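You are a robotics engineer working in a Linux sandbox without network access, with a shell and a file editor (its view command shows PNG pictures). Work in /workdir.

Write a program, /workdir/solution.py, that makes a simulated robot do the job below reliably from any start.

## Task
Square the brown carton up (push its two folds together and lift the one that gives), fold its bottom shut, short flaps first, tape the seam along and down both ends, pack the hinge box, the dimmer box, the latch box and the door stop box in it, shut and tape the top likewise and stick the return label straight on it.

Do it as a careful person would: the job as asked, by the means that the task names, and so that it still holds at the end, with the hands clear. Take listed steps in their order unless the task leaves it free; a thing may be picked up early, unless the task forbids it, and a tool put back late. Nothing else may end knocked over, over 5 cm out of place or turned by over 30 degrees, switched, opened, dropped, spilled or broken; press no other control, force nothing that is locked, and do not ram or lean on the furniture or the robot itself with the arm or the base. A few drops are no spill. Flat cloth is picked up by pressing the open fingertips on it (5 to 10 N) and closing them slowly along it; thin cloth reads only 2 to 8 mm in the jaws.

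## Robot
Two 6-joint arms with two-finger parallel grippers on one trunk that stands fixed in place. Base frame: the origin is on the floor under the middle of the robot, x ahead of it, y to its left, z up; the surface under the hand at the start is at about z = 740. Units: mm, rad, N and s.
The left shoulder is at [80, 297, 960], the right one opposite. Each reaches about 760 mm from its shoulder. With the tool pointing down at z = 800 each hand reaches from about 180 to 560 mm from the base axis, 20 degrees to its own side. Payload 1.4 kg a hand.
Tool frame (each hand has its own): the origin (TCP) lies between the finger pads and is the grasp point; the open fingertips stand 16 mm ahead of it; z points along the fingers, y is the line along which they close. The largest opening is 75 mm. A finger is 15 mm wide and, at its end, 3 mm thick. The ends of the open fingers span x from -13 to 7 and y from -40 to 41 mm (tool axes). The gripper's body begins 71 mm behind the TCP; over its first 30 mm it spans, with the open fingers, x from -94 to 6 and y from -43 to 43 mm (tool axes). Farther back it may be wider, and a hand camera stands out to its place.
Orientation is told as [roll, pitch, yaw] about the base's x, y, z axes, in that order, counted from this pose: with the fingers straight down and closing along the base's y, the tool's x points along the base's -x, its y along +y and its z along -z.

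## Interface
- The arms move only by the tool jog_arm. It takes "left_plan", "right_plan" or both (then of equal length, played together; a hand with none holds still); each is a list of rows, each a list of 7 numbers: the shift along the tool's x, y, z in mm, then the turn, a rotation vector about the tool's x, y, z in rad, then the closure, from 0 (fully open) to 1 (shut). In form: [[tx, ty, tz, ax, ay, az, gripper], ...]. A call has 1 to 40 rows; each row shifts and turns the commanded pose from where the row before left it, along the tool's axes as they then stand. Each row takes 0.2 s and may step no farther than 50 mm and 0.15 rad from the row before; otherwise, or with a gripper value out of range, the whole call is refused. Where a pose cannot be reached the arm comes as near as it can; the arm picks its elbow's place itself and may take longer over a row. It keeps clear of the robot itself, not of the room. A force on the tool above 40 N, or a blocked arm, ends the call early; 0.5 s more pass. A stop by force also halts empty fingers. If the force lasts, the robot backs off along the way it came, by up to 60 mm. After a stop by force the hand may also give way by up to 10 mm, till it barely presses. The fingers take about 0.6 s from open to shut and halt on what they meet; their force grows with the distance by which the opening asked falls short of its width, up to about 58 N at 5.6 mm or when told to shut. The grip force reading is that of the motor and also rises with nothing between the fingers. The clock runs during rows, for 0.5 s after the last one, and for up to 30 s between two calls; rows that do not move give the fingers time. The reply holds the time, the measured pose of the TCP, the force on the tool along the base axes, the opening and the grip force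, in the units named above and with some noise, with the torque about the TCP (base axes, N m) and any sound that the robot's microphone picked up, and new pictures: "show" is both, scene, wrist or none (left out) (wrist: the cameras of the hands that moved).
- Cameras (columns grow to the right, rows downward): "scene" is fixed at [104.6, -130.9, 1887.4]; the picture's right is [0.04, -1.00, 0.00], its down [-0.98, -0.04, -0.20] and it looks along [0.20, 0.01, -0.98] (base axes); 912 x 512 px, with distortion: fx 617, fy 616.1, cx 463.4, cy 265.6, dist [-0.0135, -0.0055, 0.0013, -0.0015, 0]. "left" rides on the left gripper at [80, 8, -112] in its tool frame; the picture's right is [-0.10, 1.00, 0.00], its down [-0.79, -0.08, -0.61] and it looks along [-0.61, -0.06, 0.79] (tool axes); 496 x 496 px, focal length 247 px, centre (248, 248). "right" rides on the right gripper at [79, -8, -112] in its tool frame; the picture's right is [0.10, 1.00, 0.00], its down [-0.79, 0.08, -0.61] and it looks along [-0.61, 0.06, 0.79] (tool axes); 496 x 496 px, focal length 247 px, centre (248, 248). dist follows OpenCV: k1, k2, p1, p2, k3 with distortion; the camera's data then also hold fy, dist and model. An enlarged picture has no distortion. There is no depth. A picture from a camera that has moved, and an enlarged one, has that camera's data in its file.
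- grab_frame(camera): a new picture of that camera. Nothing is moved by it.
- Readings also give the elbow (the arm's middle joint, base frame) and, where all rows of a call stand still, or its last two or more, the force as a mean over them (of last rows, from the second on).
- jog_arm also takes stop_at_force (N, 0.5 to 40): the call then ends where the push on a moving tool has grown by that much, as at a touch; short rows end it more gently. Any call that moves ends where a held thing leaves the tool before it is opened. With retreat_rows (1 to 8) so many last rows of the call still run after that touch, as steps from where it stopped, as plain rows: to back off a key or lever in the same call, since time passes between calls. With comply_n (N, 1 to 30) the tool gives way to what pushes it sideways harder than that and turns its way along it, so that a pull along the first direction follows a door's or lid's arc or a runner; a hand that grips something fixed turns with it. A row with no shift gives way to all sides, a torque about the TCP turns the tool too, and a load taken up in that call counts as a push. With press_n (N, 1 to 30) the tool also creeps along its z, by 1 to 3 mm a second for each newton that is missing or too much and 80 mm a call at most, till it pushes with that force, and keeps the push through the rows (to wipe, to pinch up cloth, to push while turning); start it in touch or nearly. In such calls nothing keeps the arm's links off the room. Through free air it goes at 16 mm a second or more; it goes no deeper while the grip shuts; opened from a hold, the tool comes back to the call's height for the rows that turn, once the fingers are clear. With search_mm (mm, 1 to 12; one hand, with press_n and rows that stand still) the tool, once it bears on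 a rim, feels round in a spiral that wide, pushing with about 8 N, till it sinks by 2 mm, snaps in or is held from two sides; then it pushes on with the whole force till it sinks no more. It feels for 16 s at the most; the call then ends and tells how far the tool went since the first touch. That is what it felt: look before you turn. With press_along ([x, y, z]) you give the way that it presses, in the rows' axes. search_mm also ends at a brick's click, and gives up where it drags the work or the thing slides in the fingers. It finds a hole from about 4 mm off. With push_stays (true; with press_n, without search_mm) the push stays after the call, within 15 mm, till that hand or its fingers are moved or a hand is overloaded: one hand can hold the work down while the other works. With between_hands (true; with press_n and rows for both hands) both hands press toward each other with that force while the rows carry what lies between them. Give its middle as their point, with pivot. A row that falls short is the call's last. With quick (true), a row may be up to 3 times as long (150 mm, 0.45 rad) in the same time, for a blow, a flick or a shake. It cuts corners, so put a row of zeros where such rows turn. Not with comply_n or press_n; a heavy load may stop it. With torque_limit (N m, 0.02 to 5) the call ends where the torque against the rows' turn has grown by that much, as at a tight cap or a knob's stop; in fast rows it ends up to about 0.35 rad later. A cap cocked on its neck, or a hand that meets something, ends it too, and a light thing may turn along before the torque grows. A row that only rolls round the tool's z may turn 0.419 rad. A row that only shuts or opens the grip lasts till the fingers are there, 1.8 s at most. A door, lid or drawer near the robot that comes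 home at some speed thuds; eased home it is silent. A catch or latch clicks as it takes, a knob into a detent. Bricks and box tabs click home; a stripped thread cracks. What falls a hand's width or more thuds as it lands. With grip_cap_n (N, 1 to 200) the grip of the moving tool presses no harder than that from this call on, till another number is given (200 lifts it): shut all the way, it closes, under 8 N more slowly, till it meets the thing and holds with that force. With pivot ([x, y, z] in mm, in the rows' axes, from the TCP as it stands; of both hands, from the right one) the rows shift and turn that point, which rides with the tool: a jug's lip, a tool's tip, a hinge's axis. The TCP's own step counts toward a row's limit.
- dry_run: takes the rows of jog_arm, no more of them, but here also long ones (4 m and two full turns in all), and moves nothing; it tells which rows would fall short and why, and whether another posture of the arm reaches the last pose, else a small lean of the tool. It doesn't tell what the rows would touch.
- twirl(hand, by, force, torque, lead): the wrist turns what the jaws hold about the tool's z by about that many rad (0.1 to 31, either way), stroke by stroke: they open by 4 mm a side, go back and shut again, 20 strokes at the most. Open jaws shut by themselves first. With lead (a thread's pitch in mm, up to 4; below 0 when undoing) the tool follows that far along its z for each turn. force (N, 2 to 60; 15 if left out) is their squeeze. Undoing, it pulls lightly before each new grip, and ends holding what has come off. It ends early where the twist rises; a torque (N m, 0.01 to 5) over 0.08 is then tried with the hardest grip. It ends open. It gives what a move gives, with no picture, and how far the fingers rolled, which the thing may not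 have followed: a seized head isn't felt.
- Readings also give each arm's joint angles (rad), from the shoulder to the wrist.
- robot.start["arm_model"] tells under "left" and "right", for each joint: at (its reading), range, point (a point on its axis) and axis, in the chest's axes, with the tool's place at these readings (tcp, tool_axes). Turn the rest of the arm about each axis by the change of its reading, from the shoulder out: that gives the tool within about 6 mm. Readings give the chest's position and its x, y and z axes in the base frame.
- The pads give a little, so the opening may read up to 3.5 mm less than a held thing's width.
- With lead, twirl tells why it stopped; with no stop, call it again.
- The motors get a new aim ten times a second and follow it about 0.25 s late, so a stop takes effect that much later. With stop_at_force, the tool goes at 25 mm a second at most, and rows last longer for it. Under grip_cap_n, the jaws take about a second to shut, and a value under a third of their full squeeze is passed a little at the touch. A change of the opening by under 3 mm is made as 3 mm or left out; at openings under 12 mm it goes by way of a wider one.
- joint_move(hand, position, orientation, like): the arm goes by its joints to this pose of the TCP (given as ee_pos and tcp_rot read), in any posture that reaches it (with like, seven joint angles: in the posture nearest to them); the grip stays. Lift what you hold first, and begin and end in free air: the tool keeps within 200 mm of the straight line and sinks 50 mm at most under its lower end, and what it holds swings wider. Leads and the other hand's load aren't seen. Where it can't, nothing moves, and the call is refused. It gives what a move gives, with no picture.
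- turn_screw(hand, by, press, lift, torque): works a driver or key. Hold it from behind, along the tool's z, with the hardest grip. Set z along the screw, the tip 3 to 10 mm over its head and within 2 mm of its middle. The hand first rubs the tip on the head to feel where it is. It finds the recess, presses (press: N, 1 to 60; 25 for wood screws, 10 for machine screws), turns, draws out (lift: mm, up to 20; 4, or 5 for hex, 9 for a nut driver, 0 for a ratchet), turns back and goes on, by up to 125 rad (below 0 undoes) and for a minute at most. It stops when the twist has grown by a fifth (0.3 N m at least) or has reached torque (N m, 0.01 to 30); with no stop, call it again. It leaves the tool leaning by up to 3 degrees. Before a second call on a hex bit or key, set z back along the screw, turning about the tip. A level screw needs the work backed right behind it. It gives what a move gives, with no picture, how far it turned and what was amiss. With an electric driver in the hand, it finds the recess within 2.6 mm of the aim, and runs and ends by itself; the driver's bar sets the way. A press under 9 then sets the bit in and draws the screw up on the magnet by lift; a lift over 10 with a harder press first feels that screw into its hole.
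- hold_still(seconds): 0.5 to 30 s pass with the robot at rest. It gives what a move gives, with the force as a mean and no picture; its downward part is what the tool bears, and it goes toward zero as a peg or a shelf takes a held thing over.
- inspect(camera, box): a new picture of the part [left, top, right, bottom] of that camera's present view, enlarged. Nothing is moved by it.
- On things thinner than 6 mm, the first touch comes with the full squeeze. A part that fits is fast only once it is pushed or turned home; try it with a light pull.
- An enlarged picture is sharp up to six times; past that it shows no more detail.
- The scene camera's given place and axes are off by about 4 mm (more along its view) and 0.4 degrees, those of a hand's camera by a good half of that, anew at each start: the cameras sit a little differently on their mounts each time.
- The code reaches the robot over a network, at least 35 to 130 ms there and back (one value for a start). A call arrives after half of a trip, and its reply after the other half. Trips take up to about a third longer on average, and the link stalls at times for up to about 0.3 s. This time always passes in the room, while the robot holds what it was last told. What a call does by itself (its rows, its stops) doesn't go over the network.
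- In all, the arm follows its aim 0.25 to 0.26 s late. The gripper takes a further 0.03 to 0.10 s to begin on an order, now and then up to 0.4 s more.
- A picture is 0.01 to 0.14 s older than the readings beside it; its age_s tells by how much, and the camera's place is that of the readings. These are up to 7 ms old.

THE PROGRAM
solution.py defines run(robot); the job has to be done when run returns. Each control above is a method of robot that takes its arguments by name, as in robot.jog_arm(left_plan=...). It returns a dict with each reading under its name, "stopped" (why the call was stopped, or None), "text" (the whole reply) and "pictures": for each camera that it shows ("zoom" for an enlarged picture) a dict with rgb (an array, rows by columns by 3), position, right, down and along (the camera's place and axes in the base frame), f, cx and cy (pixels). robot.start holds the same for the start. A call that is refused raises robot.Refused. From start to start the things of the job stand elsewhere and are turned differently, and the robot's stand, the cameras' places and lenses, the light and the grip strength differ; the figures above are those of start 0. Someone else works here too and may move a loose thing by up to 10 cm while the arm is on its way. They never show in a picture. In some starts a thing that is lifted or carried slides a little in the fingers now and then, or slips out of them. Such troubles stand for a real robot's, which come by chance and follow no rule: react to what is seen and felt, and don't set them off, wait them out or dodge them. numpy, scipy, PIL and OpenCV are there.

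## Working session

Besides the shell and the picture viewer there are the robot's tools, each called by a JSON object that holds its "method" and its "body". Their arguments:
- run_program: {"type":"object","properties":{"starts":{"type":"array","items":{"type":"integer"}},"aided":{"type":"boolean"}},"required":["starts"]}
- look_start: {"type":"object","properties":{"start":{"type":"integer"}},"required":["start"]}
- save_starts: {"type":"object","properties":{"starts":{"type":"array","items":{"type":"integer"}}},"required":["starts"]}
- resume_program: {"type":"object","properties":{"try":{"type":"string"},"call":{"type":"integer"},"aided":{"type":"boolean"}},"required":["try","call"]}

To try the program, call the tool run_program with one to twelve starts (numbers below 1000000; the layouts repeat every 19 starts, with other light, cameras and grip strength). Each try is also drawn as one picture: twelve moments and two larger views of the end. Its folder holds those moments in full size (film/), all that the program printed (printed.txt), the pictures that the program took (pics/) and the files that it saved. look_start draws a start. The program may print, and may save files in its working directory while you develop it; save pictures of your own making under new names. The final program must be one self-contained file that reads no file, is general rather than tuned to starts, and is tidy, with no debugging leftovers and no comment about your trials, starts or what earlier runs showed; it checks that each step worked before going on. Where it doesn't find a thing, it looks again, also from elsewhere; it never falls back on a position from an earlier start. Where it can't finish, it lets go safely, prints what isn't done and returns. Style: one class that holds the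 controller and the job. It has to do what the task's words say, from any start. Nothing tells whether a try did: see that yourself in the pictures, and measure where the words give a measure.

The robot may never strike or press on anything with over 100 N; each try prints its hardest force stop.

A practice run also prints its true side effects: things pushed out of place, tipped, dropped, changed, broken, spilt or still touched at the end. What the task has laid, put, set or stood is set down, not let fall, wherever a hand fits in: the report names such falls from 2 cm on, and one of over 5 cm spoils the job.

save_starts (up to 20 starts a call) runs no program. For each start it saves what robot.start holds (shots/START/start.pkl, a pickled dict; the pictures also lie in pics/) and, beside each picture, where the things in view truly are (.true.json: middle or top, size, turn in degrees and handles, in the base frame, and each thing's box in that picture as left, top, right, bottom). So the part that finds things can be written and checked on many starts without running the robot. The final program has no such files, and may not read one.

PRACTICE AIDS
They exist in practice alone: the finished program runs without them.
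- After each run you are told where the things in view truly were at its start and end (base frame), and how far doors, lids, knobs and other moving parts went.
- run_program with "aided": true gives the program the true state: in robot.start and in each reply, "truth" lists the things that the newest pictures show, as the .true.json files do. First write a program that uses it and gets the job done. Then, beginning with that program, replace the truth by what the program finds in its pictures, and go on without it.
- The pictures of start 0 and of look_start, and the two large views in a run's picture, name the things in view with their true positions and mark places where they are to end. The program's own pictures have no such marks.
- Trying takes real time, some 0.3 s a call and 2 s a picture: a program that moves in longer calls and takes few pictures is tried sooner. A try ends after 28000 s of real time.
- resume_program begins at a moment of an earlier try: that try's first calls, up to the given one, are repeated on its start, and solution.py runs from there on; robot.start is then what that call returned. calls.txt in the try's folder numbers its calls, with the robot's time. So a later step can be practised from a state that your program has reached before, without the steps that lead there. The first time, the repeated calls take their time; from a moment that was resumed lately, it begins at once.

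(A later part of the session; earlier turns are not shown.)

```bash
cd /workdir && ls && wc -l src/* && ls runs | tail -20 && diff solution.py dev/banked_092.py && echo same
```

```text
dev
pics
runs
shots
solution.py
src
start0
   185 src/00_geometry.py
   184 src/05_space.py
   169 src/07_vision.py
   207 src/10_motion.py
   148 src/12_planning.py
   131 src/20_calibration.py
   160 src/22_seeing.py
   113 src/25_handling.py
    56 src/28_layout.py
   127 src/30_squaring.py
    79 src/40_turning.py
   202 src/45_folding.py
   183 src/50_taping.py
   130 src/60_packing.py
   113 src/70_label.py
    82 src/80_job.py
     4 src/90_run.py
  2273 total
089_start18
090_start24
090_start28
090_start31
090_start34
090_start38
090_start39
090_start40
090_start41
091_start40
091_start42
091_start43
091_start44
091_start45
091_start46
091_start47
091_start48
092_start49
092_start51
092_start52
same
```

```bash
cd /workdir && cat src/80_job* src/90_run* src/28_layout*
```

```text
    # ---- the job

    def get_ready(self):
        self.find_all(self.survey())
        self.plan_spots()
        self.make_room()

    def make_room(self):
        """Move boxes out of the carton's way."""
        def in_the_way():
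            return [name for name in self.loose() if distance(self.things[name][0].balls(), self.zone) < 12]

        self.repeat(lambda: self.shift_box(in_the_way()[0]), lambda: not in_the_way(), "making room", ["left"], 10)

    def open_carton(self):
        self.repeat(lambda: self.break_open() if self.carton.square < 12 else self.bend_over(), lambda: self.see_carton().square > 68,
                    "squaring the carton up", tries=6)

    def set_upright(self, spot, height):
        self.repeat(lambda: self.stand_up(spot, height), lambda: self.see_carton().height, "standing the carton up")

    def bottom_up(self):
        self.rest = self.gun_rest()
        self.move_gun(self.rest)
        self.set_upright(Pose(self.fold_spot.p, self.carton.spot.R), Carton.ON_FLAPS)

    def close(self):
        self.repeat(self.seal, self.taped, "shutting and taping", tries=4)

    def turn_over(self):
        """Lay the carton over and stand it up again, far enough in for its swinging foot to come down on the table."""
        spot = self.pack_spots[0]
        inward = np.clip(75 - self.on_table(spot(-Carton.HALF[0], 0, 0)), 10, min(60, 495 - spot.p[0]))
        self.repeat(lambda: self.topple(spot @ Pose((35, 0, 0))), lambda: not self.see_carton().height, "laying the carton over")
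        self.set_upright(spot @ Pose((inward, 0, 0)), Carton.ON_BOTTOM)

    def centre_carton(self):
        spot = self.pack_spots[0]
        self.repeat(lambda: self.turn_carton(spot), lambda: self.carton.spot.off(spot, 100) < 42, "shifting the carton", ["left"])

    def pack(self):
        self.centre_carton()
        self.repeat(self.pack_next, lambda: not self.loose(), "packing", ["left"], 20)
        self.centre_carton()

    def label(self):
        """Turn the carton so that the right hand can lay the label along the seam, and stick it on."""
        here, around = self.carton.spot, self.blocks("table", "trunk", "carton", *BOXES)
        spot, _ = self.best(self.spots_round(450, -25, 100, range(-45, 61, 15), range(-20, 81, 20)),
                            lambda spot, _: min(self.standing_room(here.toward(spot, t), around) for t in (0.3, 0.6, 1)), 16)
        self.repeat(lambda: self.swivel(spot), lambda: self.see_carton().spot.yaw() > 90, "turning the carton")
        self.repeat(self.stick_label, self.labelled, "sticking the label on", tries=3)

    def put_gun_back(self):
        self.move_gun(self.homes["gun"])
        self.watch("right", self.carton.pose.p)

    def stages(self):
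        return [("finding the things", self.get_ready), ("squaring the carton up", self.open_carton), ("standing it bottom up", self.bottom_up),
                ("shutting and taping the bottom", self.close), ("turning it over", self.turn_over), ("packing the boxes", self.pack),
                ("shutting and taping the top", self.close), ("putting the tape gun back", self.put_gun_back),
                ("sticking the label on", self.label)]

    def run(self):
        """Do the job. If a stage can't be done, let go, put the gun back and tell what is left."""
        stages = self.stages()
        for n, (_, stage) in enumerate(stages):
            try:
                stage()
            except Failed as trouble:
                print("Stopped: %s. Not done: %s." % (trouble, "; ".join(what for what, _ in stages[n:])))
                return self.leave_off()
        print("The carton is packed, taped and labelled.")

    def leave_off(self):
        try:
            self.back_off(*HANDS)
            if self.homes:
                self.put_gun_back()
        except Failed as trouble:
            print("While clearing up, %s." % trouble)


def run(robot):
    Job(robot).run()

    # ---- where the work is done

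    def on_table(self, point):
        return cv2.pointPolygonTest(self.table, (float(point[0]), float(point[1])), True)

    @staticmethod
    def best(options, rating, enough):
        """The first option that is rated high enough, or else the best, with its rating."""
        found, top = None, -999.0
        for option in options:
            this = rating(option, top)
            if this > top:
                found, top = option, this
            if top >= enough:
                break
        return found, top

    @staticmethod
    def spots_round(x, y, yaw, xs, ys, yaws=(0,)):
        return [spot_at(x + dx, y + dy, yaw + turn) for dx, dy, turn in sorted(product(xs, ys, yaws), key=lambda d: norm(vec(d) * (1, 1, 3)))]

    def standing_room(self, spot, blocks):
        """How well the standing carton keeps clear of blocks, and stays on the table."""
        foot = Block(spot + 20 * UP, np.r_[2 * Carton.HALF[:2], 16])
        return min(distance(foot.balls(), blocks), 45 + min(self.on_table(corner) for corner in foot.corners()))

    def plan_spots(self):
        """Spots for folding the flaps, for taping and for packing, as the arms need them and the room allows, and the zone
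        that the carton passes through."""
        fixed = self.blocks("table", "trunk", "carton", "gun", *BOXES)

        def standing(spot, _=None):
            return self.standing_room(spot, fixed)

        def taping(spot, beat):
            rating = self.standing_room(spot, fixed + self.things["gun"])
            for height in (Carton.ON_FLAPS, Carton.ON_BOTTOM):
                if rating > beat:
                    rating = min(rating, self.plan_stroke(spot + height * UP, Gun.BACKHAND, self.blocks("table", "carton", "gun", *BOXES))[-1])
            return rating

        def lying(spot):
            return Block(spot @ Pose((77, 0, 20)), (188, 247, 40))

        def packing(spot, _):
            return min(standing(spot), distance(vec([(*spot(0, 0, 20), 150)]), fixed), distance(lying(spot).balls(), fixed) + 15)

        self.tape_spot = self.best(self.spots_round(455, -20, 57, range(-45, 61, 15), range(-40, 121, 20), (-6, 0, 6, 12)), taping, 14)[0]
        self.fold_spot = self.best(self.spots_round(425, 5, 22, range(-40, 81, 10), (0, 15)), standing, 22)[0]
        pack = self.best(self.spots_round(405, 85, 18, range(-40, 81, 10), (0, 15)), packing, 22)[0]
        self.pack_spots = pack, pack @ Pose(R=rz(-98))
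        begin, end = self.opening_spots()
        self.zone = [lying(pack), Block(begin @ Pose((0, -85, 20)), (250, 400, 40)), Block(end + 20 * UP, (250, 230, 40))] + [
            Block(spot + 95 * UP, np.r_[2 * Carton.HALF[:2], 190]) for t in np.linspace(0, 1, 5)
            for spot in (self.tape_spot.toward(self.fold_spot, t), pack.toward(self.pack_spots[1], t))]
```

```bash
cd /workdir && cat src/00_geometry* src/05_space*
```

```text
import re
from contextlib import suppress
from itertools import product

import cv2
import numpy as np
from scipy import sparse
from scipy.optimize import least_squares
from scipy.spatial.distance import cdist
from scipy.spatial.transform import Rotation

HANDS = ("left", "right")
SIDE = {"left": 1, "right": -1}
OTHER = {"left": "right", "right": "left"}
DOWN = np.diag([-1.0, 1.0, -1.0])
UP = np.array([0.0, 0.0, 1.0])
LIMITS = np.array([[-2.58309, 3.01942], [-1.53589, 2.05949], [0.03491, 3.05433],
                   [-1.53589, 1.53589], [0.03491, 3.10669], [-2.05949, 2.05949]])
STIFFNESS = np.array([80.0, 80.0, 80.0, 10.5, 10.5, 10.0])  # N m / rad
TABLE = 740.0
FORK = 40.0  # the right hand's opening astride the carton's fold
SHOULDER = np.array([60.0, 300.0, TABLE])  # where the left arm's first axis meets the table's plane


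def vec(*v):
    return np.array(v[0] if len(v) == 1 else v, float)


def unit(v):
    v = np.asarray(v, float)
    return v / np.linalg.norm(v, axis=-1, keepdims=True)


def norm(v):
    return np.linalg.norm(v, axis=-1)


def rot(v):
    """Rotation matrix of a rotation vector."""
    return cv2.Rodrigues(np.asarray(v, float))[0]


def log(R):
    return Rotation.from_matrix(R).as_rotvec()


def rx(deg):
    return rot([np.radians(deg), 0, 0])


def ry(deg):
    return rot([0, np.radians(deg), 0])


def rz(deg):
    return rot([0, 0, np.radians(deg)])


def sin(deg):
    return np.sin(np.radians(deg))


def cos(deg):
    return np.cos(np.radians(deg))


def heading(v):
    return np.degrees(np.arctan2(v[1], v[0]))


def wrap(deg, period=360.0):
    return (deg + period / 2) % period - period / 2


def ramp(value, low, high):
    return np.clip((value - low) / (high - low), 0, 1)


def axes(z, x=None, y=None):
    """Tool axes with z as given and x (or y) as near as can be to the one given."""
    z = unit(z)
    if x is None:
        x = np.cross(y, z)
    x = unit(vec(x) - z * np.dot(x, z))
    return np.column_stack([x, np.cross(z, x), z])


def pointing(bearing, dip, roll=0.0):
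    """Tool axes with the fingers toward a bearing, dipped below the level and rolled (0: camera underneath)."""
    return rz(bearing) @ ry(dip - 90) @ DOWN @ rz(roll)


class Pose:
    """A rigid placement: origin p and axes R. As a hand's goal it may hold a push (force, and torque about p)."""

    def __init__(self, p=(0, 0, 0), R=np.eye(3), push=np.zeros(6)):
        self.p, self.R, self.push = vec(p), vec(R), push

    def __call__(self, *points):
        return vec(*points) @ self.R.T + self.p

    def __matmul__(self, other):
        return Pose(self(other.p), self.R @ other.R)

    def __add__(self, shift):
        return Pose(self.p + vec(shift), self.R, self.push)

    def __sub__(self, shift):
        return self + -vec(shift)

    def inv(self):
        return Pose(-self.R.T @ self.p, self.R.T)

    def ahead(self, mm):
        return Pose(self(0, 0, mm), self.R)

    def pushing(self, force, point=None):
        lever = np.zeros(3) if point is None else (vec(point) - self.p) / 1000
        return Pose(self.p, self.R, self.push + np.r_[force, np.cross(lever, force)])

    def toward(self, other, t):
        return Pose(self.p + t * (other.p - self.p), self.R @ rot(t * log(self.R.T @ other.R)),
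                    self.push + t * (other.push - self.push))

    def yaw(self):
        return heading(self.R[:, 0])

    def off(self, other, length):
        """How far a thing of some half length lies from another placement."""
        return max(norm(self(x, 0, 0) - other(x, 0, 0)) for x in (-length, length))


def tip_at(point, R):
    """The tool's pose with its fingertips at a point."""
    return Pose(point, R).ahead(-16)


def forward(hand, q):
    """The tool's pose at these joint angles."""
    s = SIDE[hand]
    fore = q[1] + q[2] - np.pi / 2
    pitch = fore + q[3]
    r = 20 + 264 * np.sin(q[1]) + 245 * np.cos(fore) + 60 * np.sin(fore) + 74 * np.cos(pitch)
    z = 264 * np.cos(q[1]) - 245 * np.sin(fore) + 60 * np.cos(fore) - 74 * np.sin(pitch)
    base = rot([0, 0, -s * q[0]])
    R = base @ rot([0, pitch - np.pi / 2, 0]) @ rot([s * (q[4] - np.pi / 2), 0, 0]) @ DOWN @ rot([0, 0, -s * q[5]])
    return Pose(vec(60, 300 * s, 960) + base @ vec(r, 0, z) + R @ vec(44, 0, 166.25), R)


def inverse(hand, pose):
    """Joint angles for a tool pose, and the least room to a limit in degrees (below 0: out of reach)."""
    s = SIDE[hand]
    d = pose(-44, 0, -166.25) - vec(60, 300 * s, 960)
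    azimuth = np.arctan2(d[1], d[0])
    local = rot([0, 0, -azimuth]) @ pose.R
    pitch = np.arctan2(-local[2, 2], local[0, 2])
    pitch += 2 * np.pi * (pitch < -2.0)
    lean = np.arcsin(np.clip(local[1, 2], -1, 1))
    u, v = np.hypot(d[0], d[1]) - 20 - 74 * np.cos(pitch), d[2] + 74 * np.sin(pitch)
    upper, fore, span = 264.0, np.hypot(245, 60), np.hypot(u, v)
    bend = np.arccos(np.clip((span ** 2 - upper ** 2 - fore ** 2) / (2 * upper * fore), -1, 1))
    shoulder = np.arctan2(u, v) - np.arctan2(fore * np.sin(bend), upper + fore * np.cos(bend))
    elbow = bend + np.arctan2(60, 245)
    rest = (rot([0, pitch - np.pi / 2, 0]) @ rot([lean, 0, 0]) @ DOWN).T @ local
    q = vec(-s * azimuth, shoulder, elbow, pitch - shoulder - elbow + np.pi / 2, np.pi / 2 + s * lean,
            -s * np.arctan2(rest[1, 0], rest[0, 0]))
    room = np.degrees(np.minimum(q - LIMITS[:, 0], LIMITS[:, 1] - q)).min()
    return q, min(room, upper + fore - span)


def jacobian(hand, q):
    """Tool speed (m) and spin for each joint's speed."""
    a = forward(hand, q)
    columns = []
    for step in np.eye(6) * 1e-5:
        b = forward(hand, q + step)
        spin = b.R @ a.R.T
        columns.append(np.r_[(b.p - a.p) / 1000, spin[2, 1], spin[0, 2], spin[1, 0]] / 1e-5)
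    return np.column_stack(columns)


class Failed(Exception):
    """A step of the job could not be done."""



class Block:
    """A box-shaped body: the pose of its middle, its size and, if it is to be known by that, its colour."""

    def __init__(self, pose, size, colour=""):
        self.pose, self.size, self.colour = pose, vec(size), colour

    def corners(self):
        return self.pose(vec(list(product((-0.5, 0.5), repeat=3))) * self.size)

    def balls(self, radius=8.0, step=22.0):
        """Balls that fill it."""
        radius = min(radius, self.size.min() / 2)
        grid = product(*[np.linspace(radius - s / 2, s / 2 - radius, int(np.ceil((s - 2 * radius) / step)) + 1) for s in self.size])
        return placed(self.pose, vec([(*point, radius) for point in grid]))


def chain(a, b, count):
    """Balls (x, y, z, radius) in a row."""
    return np.linspace(a, b, count)


FINGER = np.vstack([chain((4, 1.5, 13, 3), (3, 3, -6, 4), 4), chain((-5, 1.5, 13, 3), (-17, 3, -6, 4), 4),
                    chain((1, 5, -16, 6), (-3, 11, -50, 11), 4), chain((-28, 5, -16, 6), (-84, 11, -52, 11), 6),
                    chain((-18, 8, -32, 9), (-44, 11, -50, 11), 2)])
PALM = np.vstack([chain((-80, y, -76, 19), (0, y, -76, 19), 4) for y in (-28, 0, 28)]
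                 + [chain((-44, 0, -108, 31), (-44, 0, -166, 34), 3), chain((0, 0, -122, 9), (66, 0, -122, 9), 5),
                    [(89, 0, -122, 23)]])


def placed(pose, balls):
    return np.c_[pose(balls[:, :3]), balls[:, 3]]


def arm_balls(hand, q, opening, held=None):
    """Balls that cover the fingers, the hand, the arm and what it holds."""
    tool = forward(hand, q)
    finger = FINGER + (0, opening / 2, 0, 0)
    out, up = vec(np.cos(q[0]), -SIDE[hand] * np.sin(q[0]), 0), vec(0, 0, 1)
    fore = q[1] + q[2] - np.pi / 2
    along, over = [(out * np.cos(a) - up * np.sin(a)) for a in (fore + q[3], fore + q[3] - np.pi / 2)]
    shoulder = vec(60, 300 * SIDE[hand], 960) + 20 * out
    elbow = shoulder + 264 * (out * np.sin(q[1]) + up * np.cos(q[1]))
    wrist = tool(-44, 0, -166.25)
    joint = wrist - 74 * along
    return np.vstack([placed(tool, np.vstack([finger, finger * (1, -1, 1, 1), PALM] + ([] if held is None else [held]))),
                      [np.r_[wrist + 50 * over, 42], np.r_[wrist - 40 * along + 35 * over, 32]],
                      chain(np.r_[joint, 42], np.r_[joint - 245 * (out * np.cos(fore) - up * np.sin(fore)), 44], 6),
                      chain(np.r_[elbow, 52], np.r_[0.5 * (elbow + shoulder), 46], 3)])


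def distance(balls, blocks):
    """The least gap between balls and blocks."""
    if not blocks:
        return 999.0
    local = (balls[None, :, :3] - vec([b.pose.p for b in blocks])[:, None]) @ vec([b.pose.R for b in blocks])
    beyond = np.abs(local) - vec([b.size for b in blocks])[:, None] / 2
    return (norm(np.maximum(beyond, 0)) + np.minimum(beyond.max(2), 0) - balls[:, 3]).min()


def ball_distance(a, b):
    return (cdist(a[:, :3], b[:, :3]) - a[:, 3:] - b[:, 3]).min()


def spot_at(x, y, yaw):
    """A place on the table."""
    return Pose((x, y, TABLE), rz(yaw))


def table_grid(xs, ys):
    return np.stack(np.meshgrid(xs, ys, TABLE), -1)[:, :, 0]


class Carton:
    """The carton on a spot of the table, standing with its middle at some height or (without one) lying with its upper
    end toward the robot. It is square at 90 degrees. Its own axes: x across, y along the seam, z toward the upper end.
    Walls and flaps are counted +y, -y (short), +x, -x (long); a flap's angle tells how far it is folded in."""

    WIDTH, LENGTH, BOARD, FLAP, SHORT, LONG = 170.0, 240.0, 3.5, 85.0, 47.0, 50.5
    HALF = vec(WIDTH / 2 + BOARD, LENGTH / 2 + BOARD, LONG + BOARD / 2)
    ON_FLAPS, ON_BOTTOM = LONG + FLAP, HALF[2]
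    SET = 0.56  # the share of its folding that a flap keeps when it is let go

    def __init__(self, spot, height=None, square=90.0, upper=(0, 0, 0, 0), lower=(0, 0, 0, 0)):
        self.spot, self.height, self.square, self.upper, self.lower = spot, height, square, vec(upper), vec(lower)
        if height is None:
            self.pose = spot @ Pose(vec(0, -self.WIDTH * cos(square), 2 * self.BOARD + self.WIDTH * sin(square)) / 2, ry(-90))
        else:
            self.pose = spot + height * UP

    def moved(self, spot, square=None):
        return Carton(spot, self.height, square or self.square, self.upper, self.lower)

    def sprung(self):
        """The carton when its upper flaps are let go without tape."""
        return Carton(self.spot, self.height, self.square, np.minimum(self.upper, (80, 80, 50, 50)), self.lower)

    def wall(self, k):
        """The pose of a wall's middle (x outward), its width and half its height."""
        side, board = 1 - 2 * (k % 2), Pose((self.BOARD / 2, 0, 0))
        if k < 2:
            return self.pose @ Pose((0, side * self.LENGTH / 2, 0), rz(self.square - 90 + side * 90)) @ board, self.WIDTH, self.SHORT
        middle = side * self.WIDTH / 2 * vec(sin(self.square), -cos(self.square), 0)
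        return self.pose @ Pose(middle, rz(90 - side * 90)) @ board, self.LENGTH, self.LONG

    def flap(self, k, end=1, angle=None):
        """The pose of a flap's hinge: x out of its outer face, z from the hinge to its edge."""
        wall, _, half = self.wall(k)
        angle = (self.upper if end > 0 else self.lower)[k] if angle is None else angle
        return wall @ Pose((0, 0, end * half), rx(90 - 90 * end) @ ry(-angle))

    def blocks(self):
        """The four walls, the upper flaps and the lower flaps."""
        walls = [self.wall(k) for k in range(4)]
        return ([Block(pose, (self.BOARD, width, 2 * half), "card") for pose, width, half in walls]
                + [Block(self.flap(k, end).ahead(self.FLAP / 2), (self.BOARD, 160 if k < 2 else 240, self.FLAP), "card")
                   for end in (1, -1) for k in range(4)])


class Gun:
    """The tape gun. Its frame lies in the roller: x away from the handle, y to the roll's side, z up when it lies."""

    ROLLER = 12.0
    LYING = Pose((105, -60, 29))  # from the spot under its roll
    FOREHAND = LYING @ Pose((-205, 34, -3), ry(-25) @ DOWN)
    BACKHAND = LYING @ Pose((-184, 34, -3), ry(-15) @ rz(180) @ DOWN)
    GRASPS = [FOREHAND, BACKHAND, FOREHAND @ Pose(R=ry(-18)), BACKHAND @ Pose(R=ry(-20)), BACKHAND @ Pose((-25, 0, 7), ry(-40))]
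    BALLS = np.vstack([chain((-280, 34, 0, 16), (-176, 34, 0, 16), 6), chain((0, 0, -16, 13), (0, 0, 16, 13), 3), [(-35, 20, 0, 27)],
                       [(-107 + 27 * cos(a), 60 + 27 * sin(a), 0, 29) for a in range(0, 360, 60)]])

    @staticmethod
    def blocks(place):
        return [Block(place @ Pose((-230, 34, 0)), (128, 24, 30)), Block(place @ Pose((-26, 14, 0)), (76, 52, 54))] + [
            Block(place @ Pose((-107, 60, 0), rz(turn)), (104, 43, 58)) for turn in (0, 45, 90, 135)]

    @staticmethod
    def parts(place):
        """The handle, the tape on its way to the roller, the roll and its hub, as they look."""
        return [Block(place @ Pose((-229, 34, 0)), (128, 24, 30), "red"), Block(place @ Pose((-34, 39, 0), rz(-62)), (102, 1, 48), "tape")] + [
            Block(place @ Pose((-105, 60, 0), rz(turn)), (across, across * 0.158, height), colour)
            for across, height, colour in ((106, 48, "tape"), (71, 49, "red")) for turn in range(0, 180, 18)]

    @staticmethod
    def upright(tilt):
        """Its axes when it is drawn along +y with the handle leaning ahead."""
        return rx(-tilt) @ vec((0, 0, -1), (0, -1, 0), (-1, 0, 0))


class Shape:
    """How a thing looks, what room it takes and how it is carried, all from its spot on the table. Its patch (colour, height
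    and size) gives it away, and it is gripped across its first part."""

    def __init__(self, looks, patch, yaws, room=None, balls=None, weight=1.5, middle=(0, 0, 15), squeeze=22):
        self.looks, self.patch, self.yaws, self.room = looks, patch, yaws, room or looks
        self.balls = looks[0].balls(14) if balls is None else balls
        self.width, self.weight, self.middle, self.squeeze = looks[0].size[1], weight, middle, squeeze

    def parts(self, spot):
        return [Block(spot @ b.pose, b.size, b.colour) for b in self.looks]

    def blocks(self, spot):
        return [Block(spot @ b.pose, b.size) for b in self.room]


def box_shapes(size, colour):
    """A box lying flat, on its side and on its end."""
    return [Shape([Block(Pose((0, 0, size[c] / 2)), (size[a], size[b], size[c]), colour)], (colour, size[c] / 2, 70), range(0, 180, 36))
            for a, b, c in ((0, 1, 2), (0, 2, 1), (1, 2, 0))]


def leaflet(thickness):
    return [Block(Pose((-67, 0, 0), ry(26.8)) @ Pose((thickness / 2, 0, 148.5)), (thickness, 420, 297), "white")]


BOXES = {"hinge box": box_shapes((95, 52, 28), "blue"), "dimmer box": box_shapes((100, 54, 38), "green"),
         "latch box": box_shapes((90, 45, 32), "red"), "door stop box": box_shapes((85, 50, 34), "yellow")}
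LABEL = Block(Pose((0, 0, 75)), (114, 76, 1), "white")
SHAPES = {"leaflet": [Shape(leaflet(1), ("white", 133, 200), (0, -30, 30), leaflet(40))],
          "gun": [Shape(Gun.parts(Gun.LYING), ("tape", 30, 110), range(0, 360, 45), Gun.blocks(Gun.LYING),
                        placed(Gun.LYING, Gun.BALLS), 3.4, (-20, -15, 29), 200)],
          "label": [Shape([LABEL, Block(Pose((26, 0, 37)), (118, 120, 74))], ("white", 75, 90), (0, -30, 30))], **BOXES,
          "carton": [Shape(Carton(Pose(), None, 2).blocks(), ("card", 5, 220), (0, -30, 30))]}
```

```bash
cd /workdir && cat src/22_seeing* src/25_handling*
```

```text
    # ---- seeing

    def views_of(self, point, radius, cameras=("scene", "left", "right")):
        """Enlarged pictures round a point, from those cameras that have it in view."""
        views = []
        for camera in cameras:
            whole = self.scene if camera == "scene" else self.lens[camera]
            if camera != "scene":
                whole.pose = self.at(camera) @ self.mount[camera]
            middle = whole.project(point)
            if whole.inside(middle, -40):
                half = radius * whole.f[0] / max(radius, (point - whole.pose.p) @ whole.pose.R[:, 2])
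                box = np.r_[np.maximum(middle - half, 0), np.minimum(middle + half, whole.size)]
                views.append(self.look(camera, box if (box[2:] - box[:2]).max() < 0.85 * whole.size[0] else None))
        return views

    def screened(self, views, *without):
        """The views, knowing what the arms and the known things hide in them."""
        for view in views:
            if view.balls is None:
                arms = {h: arm_balls(h, inverse(h, read)[0] + self.offset[h], width) for h, (read, width) in view.hands.items()}
                view.balls = np.vstack([*arms.values(), *[chain(arms[h][-1], (70, 300 * SIDE[h], 940, 55), 4) for h in HANDS]])
            view.grey = self.grey.get(view.name)
        return [view.screen(self.blocks("table", *without)) for view in views]

    def learn_grey(self, views):
        """The colour of the table in each camera."""
        table = table_grid(np.arange(260, 620, 12), np.arange(-460, 500, 12))
        for name in ("scene",) + HANDS:
            found = np.vstack([v.sample(v.sees(table)[0], v.rgb)[v.sees(table)[1]] for v in self.screened(views) if v.name == name])
            self.grey[name] = np.median(found[np.ptp(found, axis=1) < 0.3 * found.max(1)], 0)

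    @staticmethod
    def hints(views, colour, height, across, near, within):
        """Places where the cameras agree on a patch of a colour, at some height and of some size."""
        steps = np.arange(-within, within + 1, 8)
        grid = table_grid(near[0] + steps[abs(steps) < 560], near[1] + steps) + height * UP
        like, count = 0.0, 0.7
        for view in views:
            pixels, seen = view.sees(grid)
            like, count = like + seen * view.sample(pixels, view.likeness(colour)), count + seen
        heat = cv2.GaussianBlur(like / count, (0, 0), across / 28) - 0.7 * cv2.GaussianBlur(like / count, (0, 0), across / 10)
        peaks = heat == cv2.dilate(heat, np.ones((across // 8 | 1,) * 2))
        return grid[peaks][np.argsort(-heat[peaks])[:3], :2]

    def search(self, name, views, near=(400, 0), within=760):
        """Fit a thing to the views, near where it was (within 0) or farther round. It is noted if they bear it out."""
        views, found = self.screened(views, name), []

        def spot(x):
            return spot_at(*x) + 2 * Carton.BOARD * self.in_carton(x) * UP

        for shape in SHAPES[name] if within else [self.shape[name]]:
            if within:
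                seeds = [(*place, yaw) for place in self.hints(views, *shape.patch, near, within) for yaw in shape.yaws]
            else:
                seeds = [(*near[:2], self.spots[name].yaw())]
            found.append((*fit(views, lambda x: shape.parts(spot(x)), seeds, (40, 40, 30), max(30, shape.patch[2] / 3)), shape))
            if found[-1][1] > 0.5:
                break
        x, score, shape = max(found, key=lambda f: f[1])
        self.note("search", name, within, x, score * 100)
        if name in BOXES and name in self.spots:
            x[2] = self.spots[name].yaw() + wrap(x[2] - self.spots[name].yaw(), 180)
        if score > (0.55 if name in self.spots and self.in_carton(self.spots[name].p) and not self.in_carton(x) else 0.28 if within else 0.36):
            self.put(name, spot(x), shape)
            return True
        return False

    def put(self, name, spot, shape=None):
        self.spots[name], self.shape[name] = spot, shape or self.shape[name]
        if name == "carton":
            self.carton = Carton(spot, None, 2)
        else:
            self.things[name] = self.shape[name].blocks(spot)

    def look_round(self, point, radius):
        """Pictures of a place from several sides, taken with the hands that are free."""
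        views, free = [], [h for h in HANDS if self.held[h] is None and not self.aim(h).push.any()]
        for turn in (25, 0):
            for hand in free:
                self.watch(hand, point, turn)
            views += self.views_of(point, radius)
        return views

    def find(self, name):
        """Look for a thing where it was last seen, then round about, then from elsewhere. Tells how far it has moved."""
        was, radius = self.spots[name], 80 + self.shape[name].patch[2]
        farthest = (was.p, 160) if name == "label" else ()
        self.need(self.search(name, self.views_of(was.p, radius), was.p, 0) or self.search(name, self.views_of(was.p, radius + 120), was.p, 160)
                  or self.search(name, self.look_round(was.p, 600), *farthest), "the %s is not to be seen" % name)
        return self.spots[name].off(was, radius / 3)

    def find_all(self, views):
        self.learn_grey(views)
        for name in SHAPES:
            for y in (0, -300, 300, None):
                if self.search(name, views):
                    break
                self.need(y is not None, "the %s is not to be seen" % name)
                views += self.look_round(vec(450, y, TABLE), 600)
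        self.homes = dict(self.spots)
        self.find_table(views)

    def find_table(self, views):
        """The table's outline, as far as things stand on it or it is seen bare to their left."""
        corners = np.vstack([b.corners() for b in self.blocks("table", "trunk")])
        grid = table_grid(np.arange(corners[:, 0].min() + 40, 660, 10), np.arange(300, corners[:, 1].max() + 110, 10))
        votes = np.zeros(grid.shape[:2])
        for view in self.screened(views):
            pixels, seen = view.sees(grid)
            shade = np.log((view.sample(pixels, cv2.blur(view.rgb, (3, 3))) + 1.0) / view.grey)
            votes += seen * np.where((np.ptp(shade, axis=2) < 0.15) & (abs(shade.mean(2)) < 0.5), 1, -1.5)
        self.table = cv2.convexHull(np.float32(np.vstack([corners, grid[cv2.erode(votes, np.ones((5, 5))) > 0]])[:, :2]))

    def find_carton(self, views=None):
        """Measure where the carton is, how square, and which of the guesses holds. Tells how far it has moved."""
        def measure(guess, ring):
            here = vec(*guess.spot.p[:2], guess.spot.yaw(), guess.square)
            loose = 15 if guess.square > 10 and max(*guess.upper, *guess.lower) < 70 else 0.2
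            shifts = 60 * np.arange(-ring, ring + 1)
            seeds = [here + change for change in product(shifts, shifts, (0, -30, 30) if ring == 2 else (0,), (0,))]
            x, score = fit(views, lambda x: guess.moved(spot_at(*x[:3]), x[3]).blocks(), seeds, (40, 40, 20, loose))
            self.note("carton", ring, x, score * 100)
            return guess.moved(spot_at(*x[:3]), max(x[3], 2)), score - 0.04 * (guess is not was) - 0.08 * (ring == 1)

        was, found = self.carton, []
        for ring, enough in enumerate((0.6, 0.42, 0.4)):
            views = self.screened(self.look_round(was.pose.p, 380) if ring == 2 else views or self.views_of(was.pose.p, 260), "carton")
            found += [measure(guess, ring) for guess in [was] + self.guesses]
            carton, score = max(found, key=lambda f: f[1])
            if score > enough:
                self.put_carton(carton)
                self.guesses = []
                return carton.spot.off(was.spot, 100)
        raise Failed("the carton is not to be seen")

    def see_carton(self):
        """The carton as it is seen with both hands out of the way."""
        if self.seen_at != self.last["time"]:
            for hand in HANDS:
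                self.watch(hand, self.carton.pose.p)
            self.find_carton()
            self.seen_at = self.last["time"]
        return self.carton

    def find_held(self, hand):
        """Measure how a thing sits in the hand."""
        name, tool, hold = self.carried[hand], self.at(hand), self.hold[hand]
        views = self.screened(self.views_of((tool @ hold.inv())(0, 0, 25), 50 + self.shape[name].patch[2]))

        def held(x):
            return hold @ Pose(x[:3], rot(np.radians(x[3:])))

        x, score = fit(views, lambda x: self.shape[name].parts(tool @ held(x).inv()), [(0, 0, 0, 0, pitch, 0) for pitch in (0, -8, 8)],
                       (8, 1.5, 6, 1.5, 8, 1.5), 16)
        self.note("held", x, score * 100)
        self.need(score > 0.25 and self.still_holds(hand), "the %s is not seen in the hand" % name)
        self.carry(hand, name, held(x))

    # ---- taking things and setting them down

    def carry(self, hand, name, hold):
        """Note what the hand holds, and its pose from the thing's spot."""
        shape = self.shape[name]
        self.hold[hand], self.carried[hand], self.things[name] = hold, name, []
        self.load[hand], self.held[hand] = (shape.weight, hold.inv()(shape.middle)), placed(hold.inv(), shape.balls)

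    def unload(self, hand, spot=None):
        name = self.carried[hand]
        self.put(name, spot or self.spots[name])
        self.carried[hand] = self.load[hand] = self.held[hand] = None

    def gripping(self, hand):
        return self.width(hand) > 6 and self.last[hand + "_grasp_force"] > 4

    def still_holds(self, hand):
        return self.gripping(hand) and abs(self.width(hand) - self.shape[self.carried[hand]].width) < 6.5

    def take(self, hand, name, grasp):
        """Grip a thing and lift it. Returns False if it no longer lies where it was seen."""
        shape = self.shape[name]
        above = self.spots[name] @ grasp + 65 * UP, max(55, shape.width + 16)
        self.travel(hand, *above)
        if self.find(name) > 12:
            return False
        self.travel(hand, *above)
        goal = self.spots[name] @ grasp
        goal += self.settle(within=1.5, **{hand: goal + 36 * UP})[hand]
        self.go(hand, goal, speed=50, rest=1)
        self.jaws(hand, 0, rest=6, grip_cap_n=shape.squeeze)
        hold = self.spots[name].inv() @ self.at(hand)
        self.carry(hand, name, hold + (0, grasp.p[1] - hold.p[1], 0))
        self.need(self.still_holds(hand), "the %s was missed" % name)
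        self.need(self.go(hand, goal + 60 * UP, speed=60, rest=2) and self.still_holds(hand), "the %s slipped out" % name)
        return True

    def set_down(self, hand, spot=None):
        """Set the held thing down on a spot or else in the carton, and go back up."""
        def plan():
            places = [spot + up * UP for up in (70, 12, 0)] if spot else self.way_in()
            return places[-1], [place @ self.hold[hand] for place in places]

        name = self.carried[hand]
        self.travel(hand, plan()[1][0], speed=170)
        self.find_held(hand)
        place, poses = plan()
        trim = self.settle(within=2, **{hand: poses[0]})[hand]
        for pose in poses[1:-1]:
            self.need(self.go(hand, pose + trim, speed=80, rest=1), "the %s slipped out" % name)
            self.note("down", self.at(hand).p - pose.p)
            self.on_track(hand, within=16)
            trim += np.clip(0.7 * (pose.p - self.at(hand).p), -4, 4)
        self.go(hand, poses[-1] + trim, speed=40)
        self.load[hand] = None
        self.go(hand, poses[-1] + trim * (1, 1, 0) - 3 * UP, rest=2)
        self.note("put", self.at(hand).p - poses[-1].p)
        self.need(spot or self.at(hand).p[2] < poses[-1].p[2] + 10, "the %s landed on something" % name)
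        self.release(hand, place)
        self.go(hand, poses[-2::-1], speed=90)

    def release(self, hand, spot=None):
        opening = max(45, self.shape[self.carried[hand]].width + 7)
        self.unload(hand, spot)
        self.jaws(hand, opening, grip_cap_n=200)

    def put_back(self, hand):
        """Lower the held thing onto the spot that it came from. It may hang askew, so the hand feels when it bears."""
        pose = self.spots[self.carried[hand]] @ self.hold[hand]
        self.travel(hand, self.raised(hand, 104, pose), speed=170)
        for up in range(92, -5, -12):
            if not self.go(hand, pose + up * UP, speed=60) or self.miss(hand)[2] > 12:
                break
        self.release(hand)
        self.go(hand, self.raised(hand, 70), speed=90)

    def back_off(self, *hands):
        """Stop pushing and draw the hands up. What they still carry is put back, and what they have lost is looked for."""
        names = [self.carried[h] for h in hands if self.carried[h]]
        for hand in hands:
            if self.carried[hand] and not self.gripping(hand):
                self.unload(hand)
        self.ease(*hands)
        self.point.update({h: vec(0, 0, 16) for h in hands})
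        self.move(**{h: self.at(h) for h in hands}, rest=3,
                  grip={h: min(self.grip[h], 0.6) for h in hands if not self.carried[h] and self.width(h) > 1})
        for hand in hands:
            tip = self.aim(hand)(0, 0, 16)
            rise = max(60, TABLE + 225 - tip[2]) if self.in_carton(tip) else 60
            self.go(hand, [self.raised(hand, rise * t) for t in (1 / 3, 2 / 3, 1)], speed=80)
        for hand in hands:
            if self.carried[hand]:
                self.put_back(hand)
        for name in names:
            self.find(name)

    def repeat(self, step, done, what, hands=HANDS, tries=5):
        """Take a step till its result is there. After a mishap the hands back off first."""
        mishap = False
        for attempt in range(tries + 1):
            try:
                if mishap:
                    self.back_off(*hands)
                mishap = False
                if done():
                    return
                if attempt < tries:
                    step()
            except Failed as trouble:
                print("While %s, %s." % (what, trouble))
                mishap = True
        raise Failed("%s did not succeed" % what)
```

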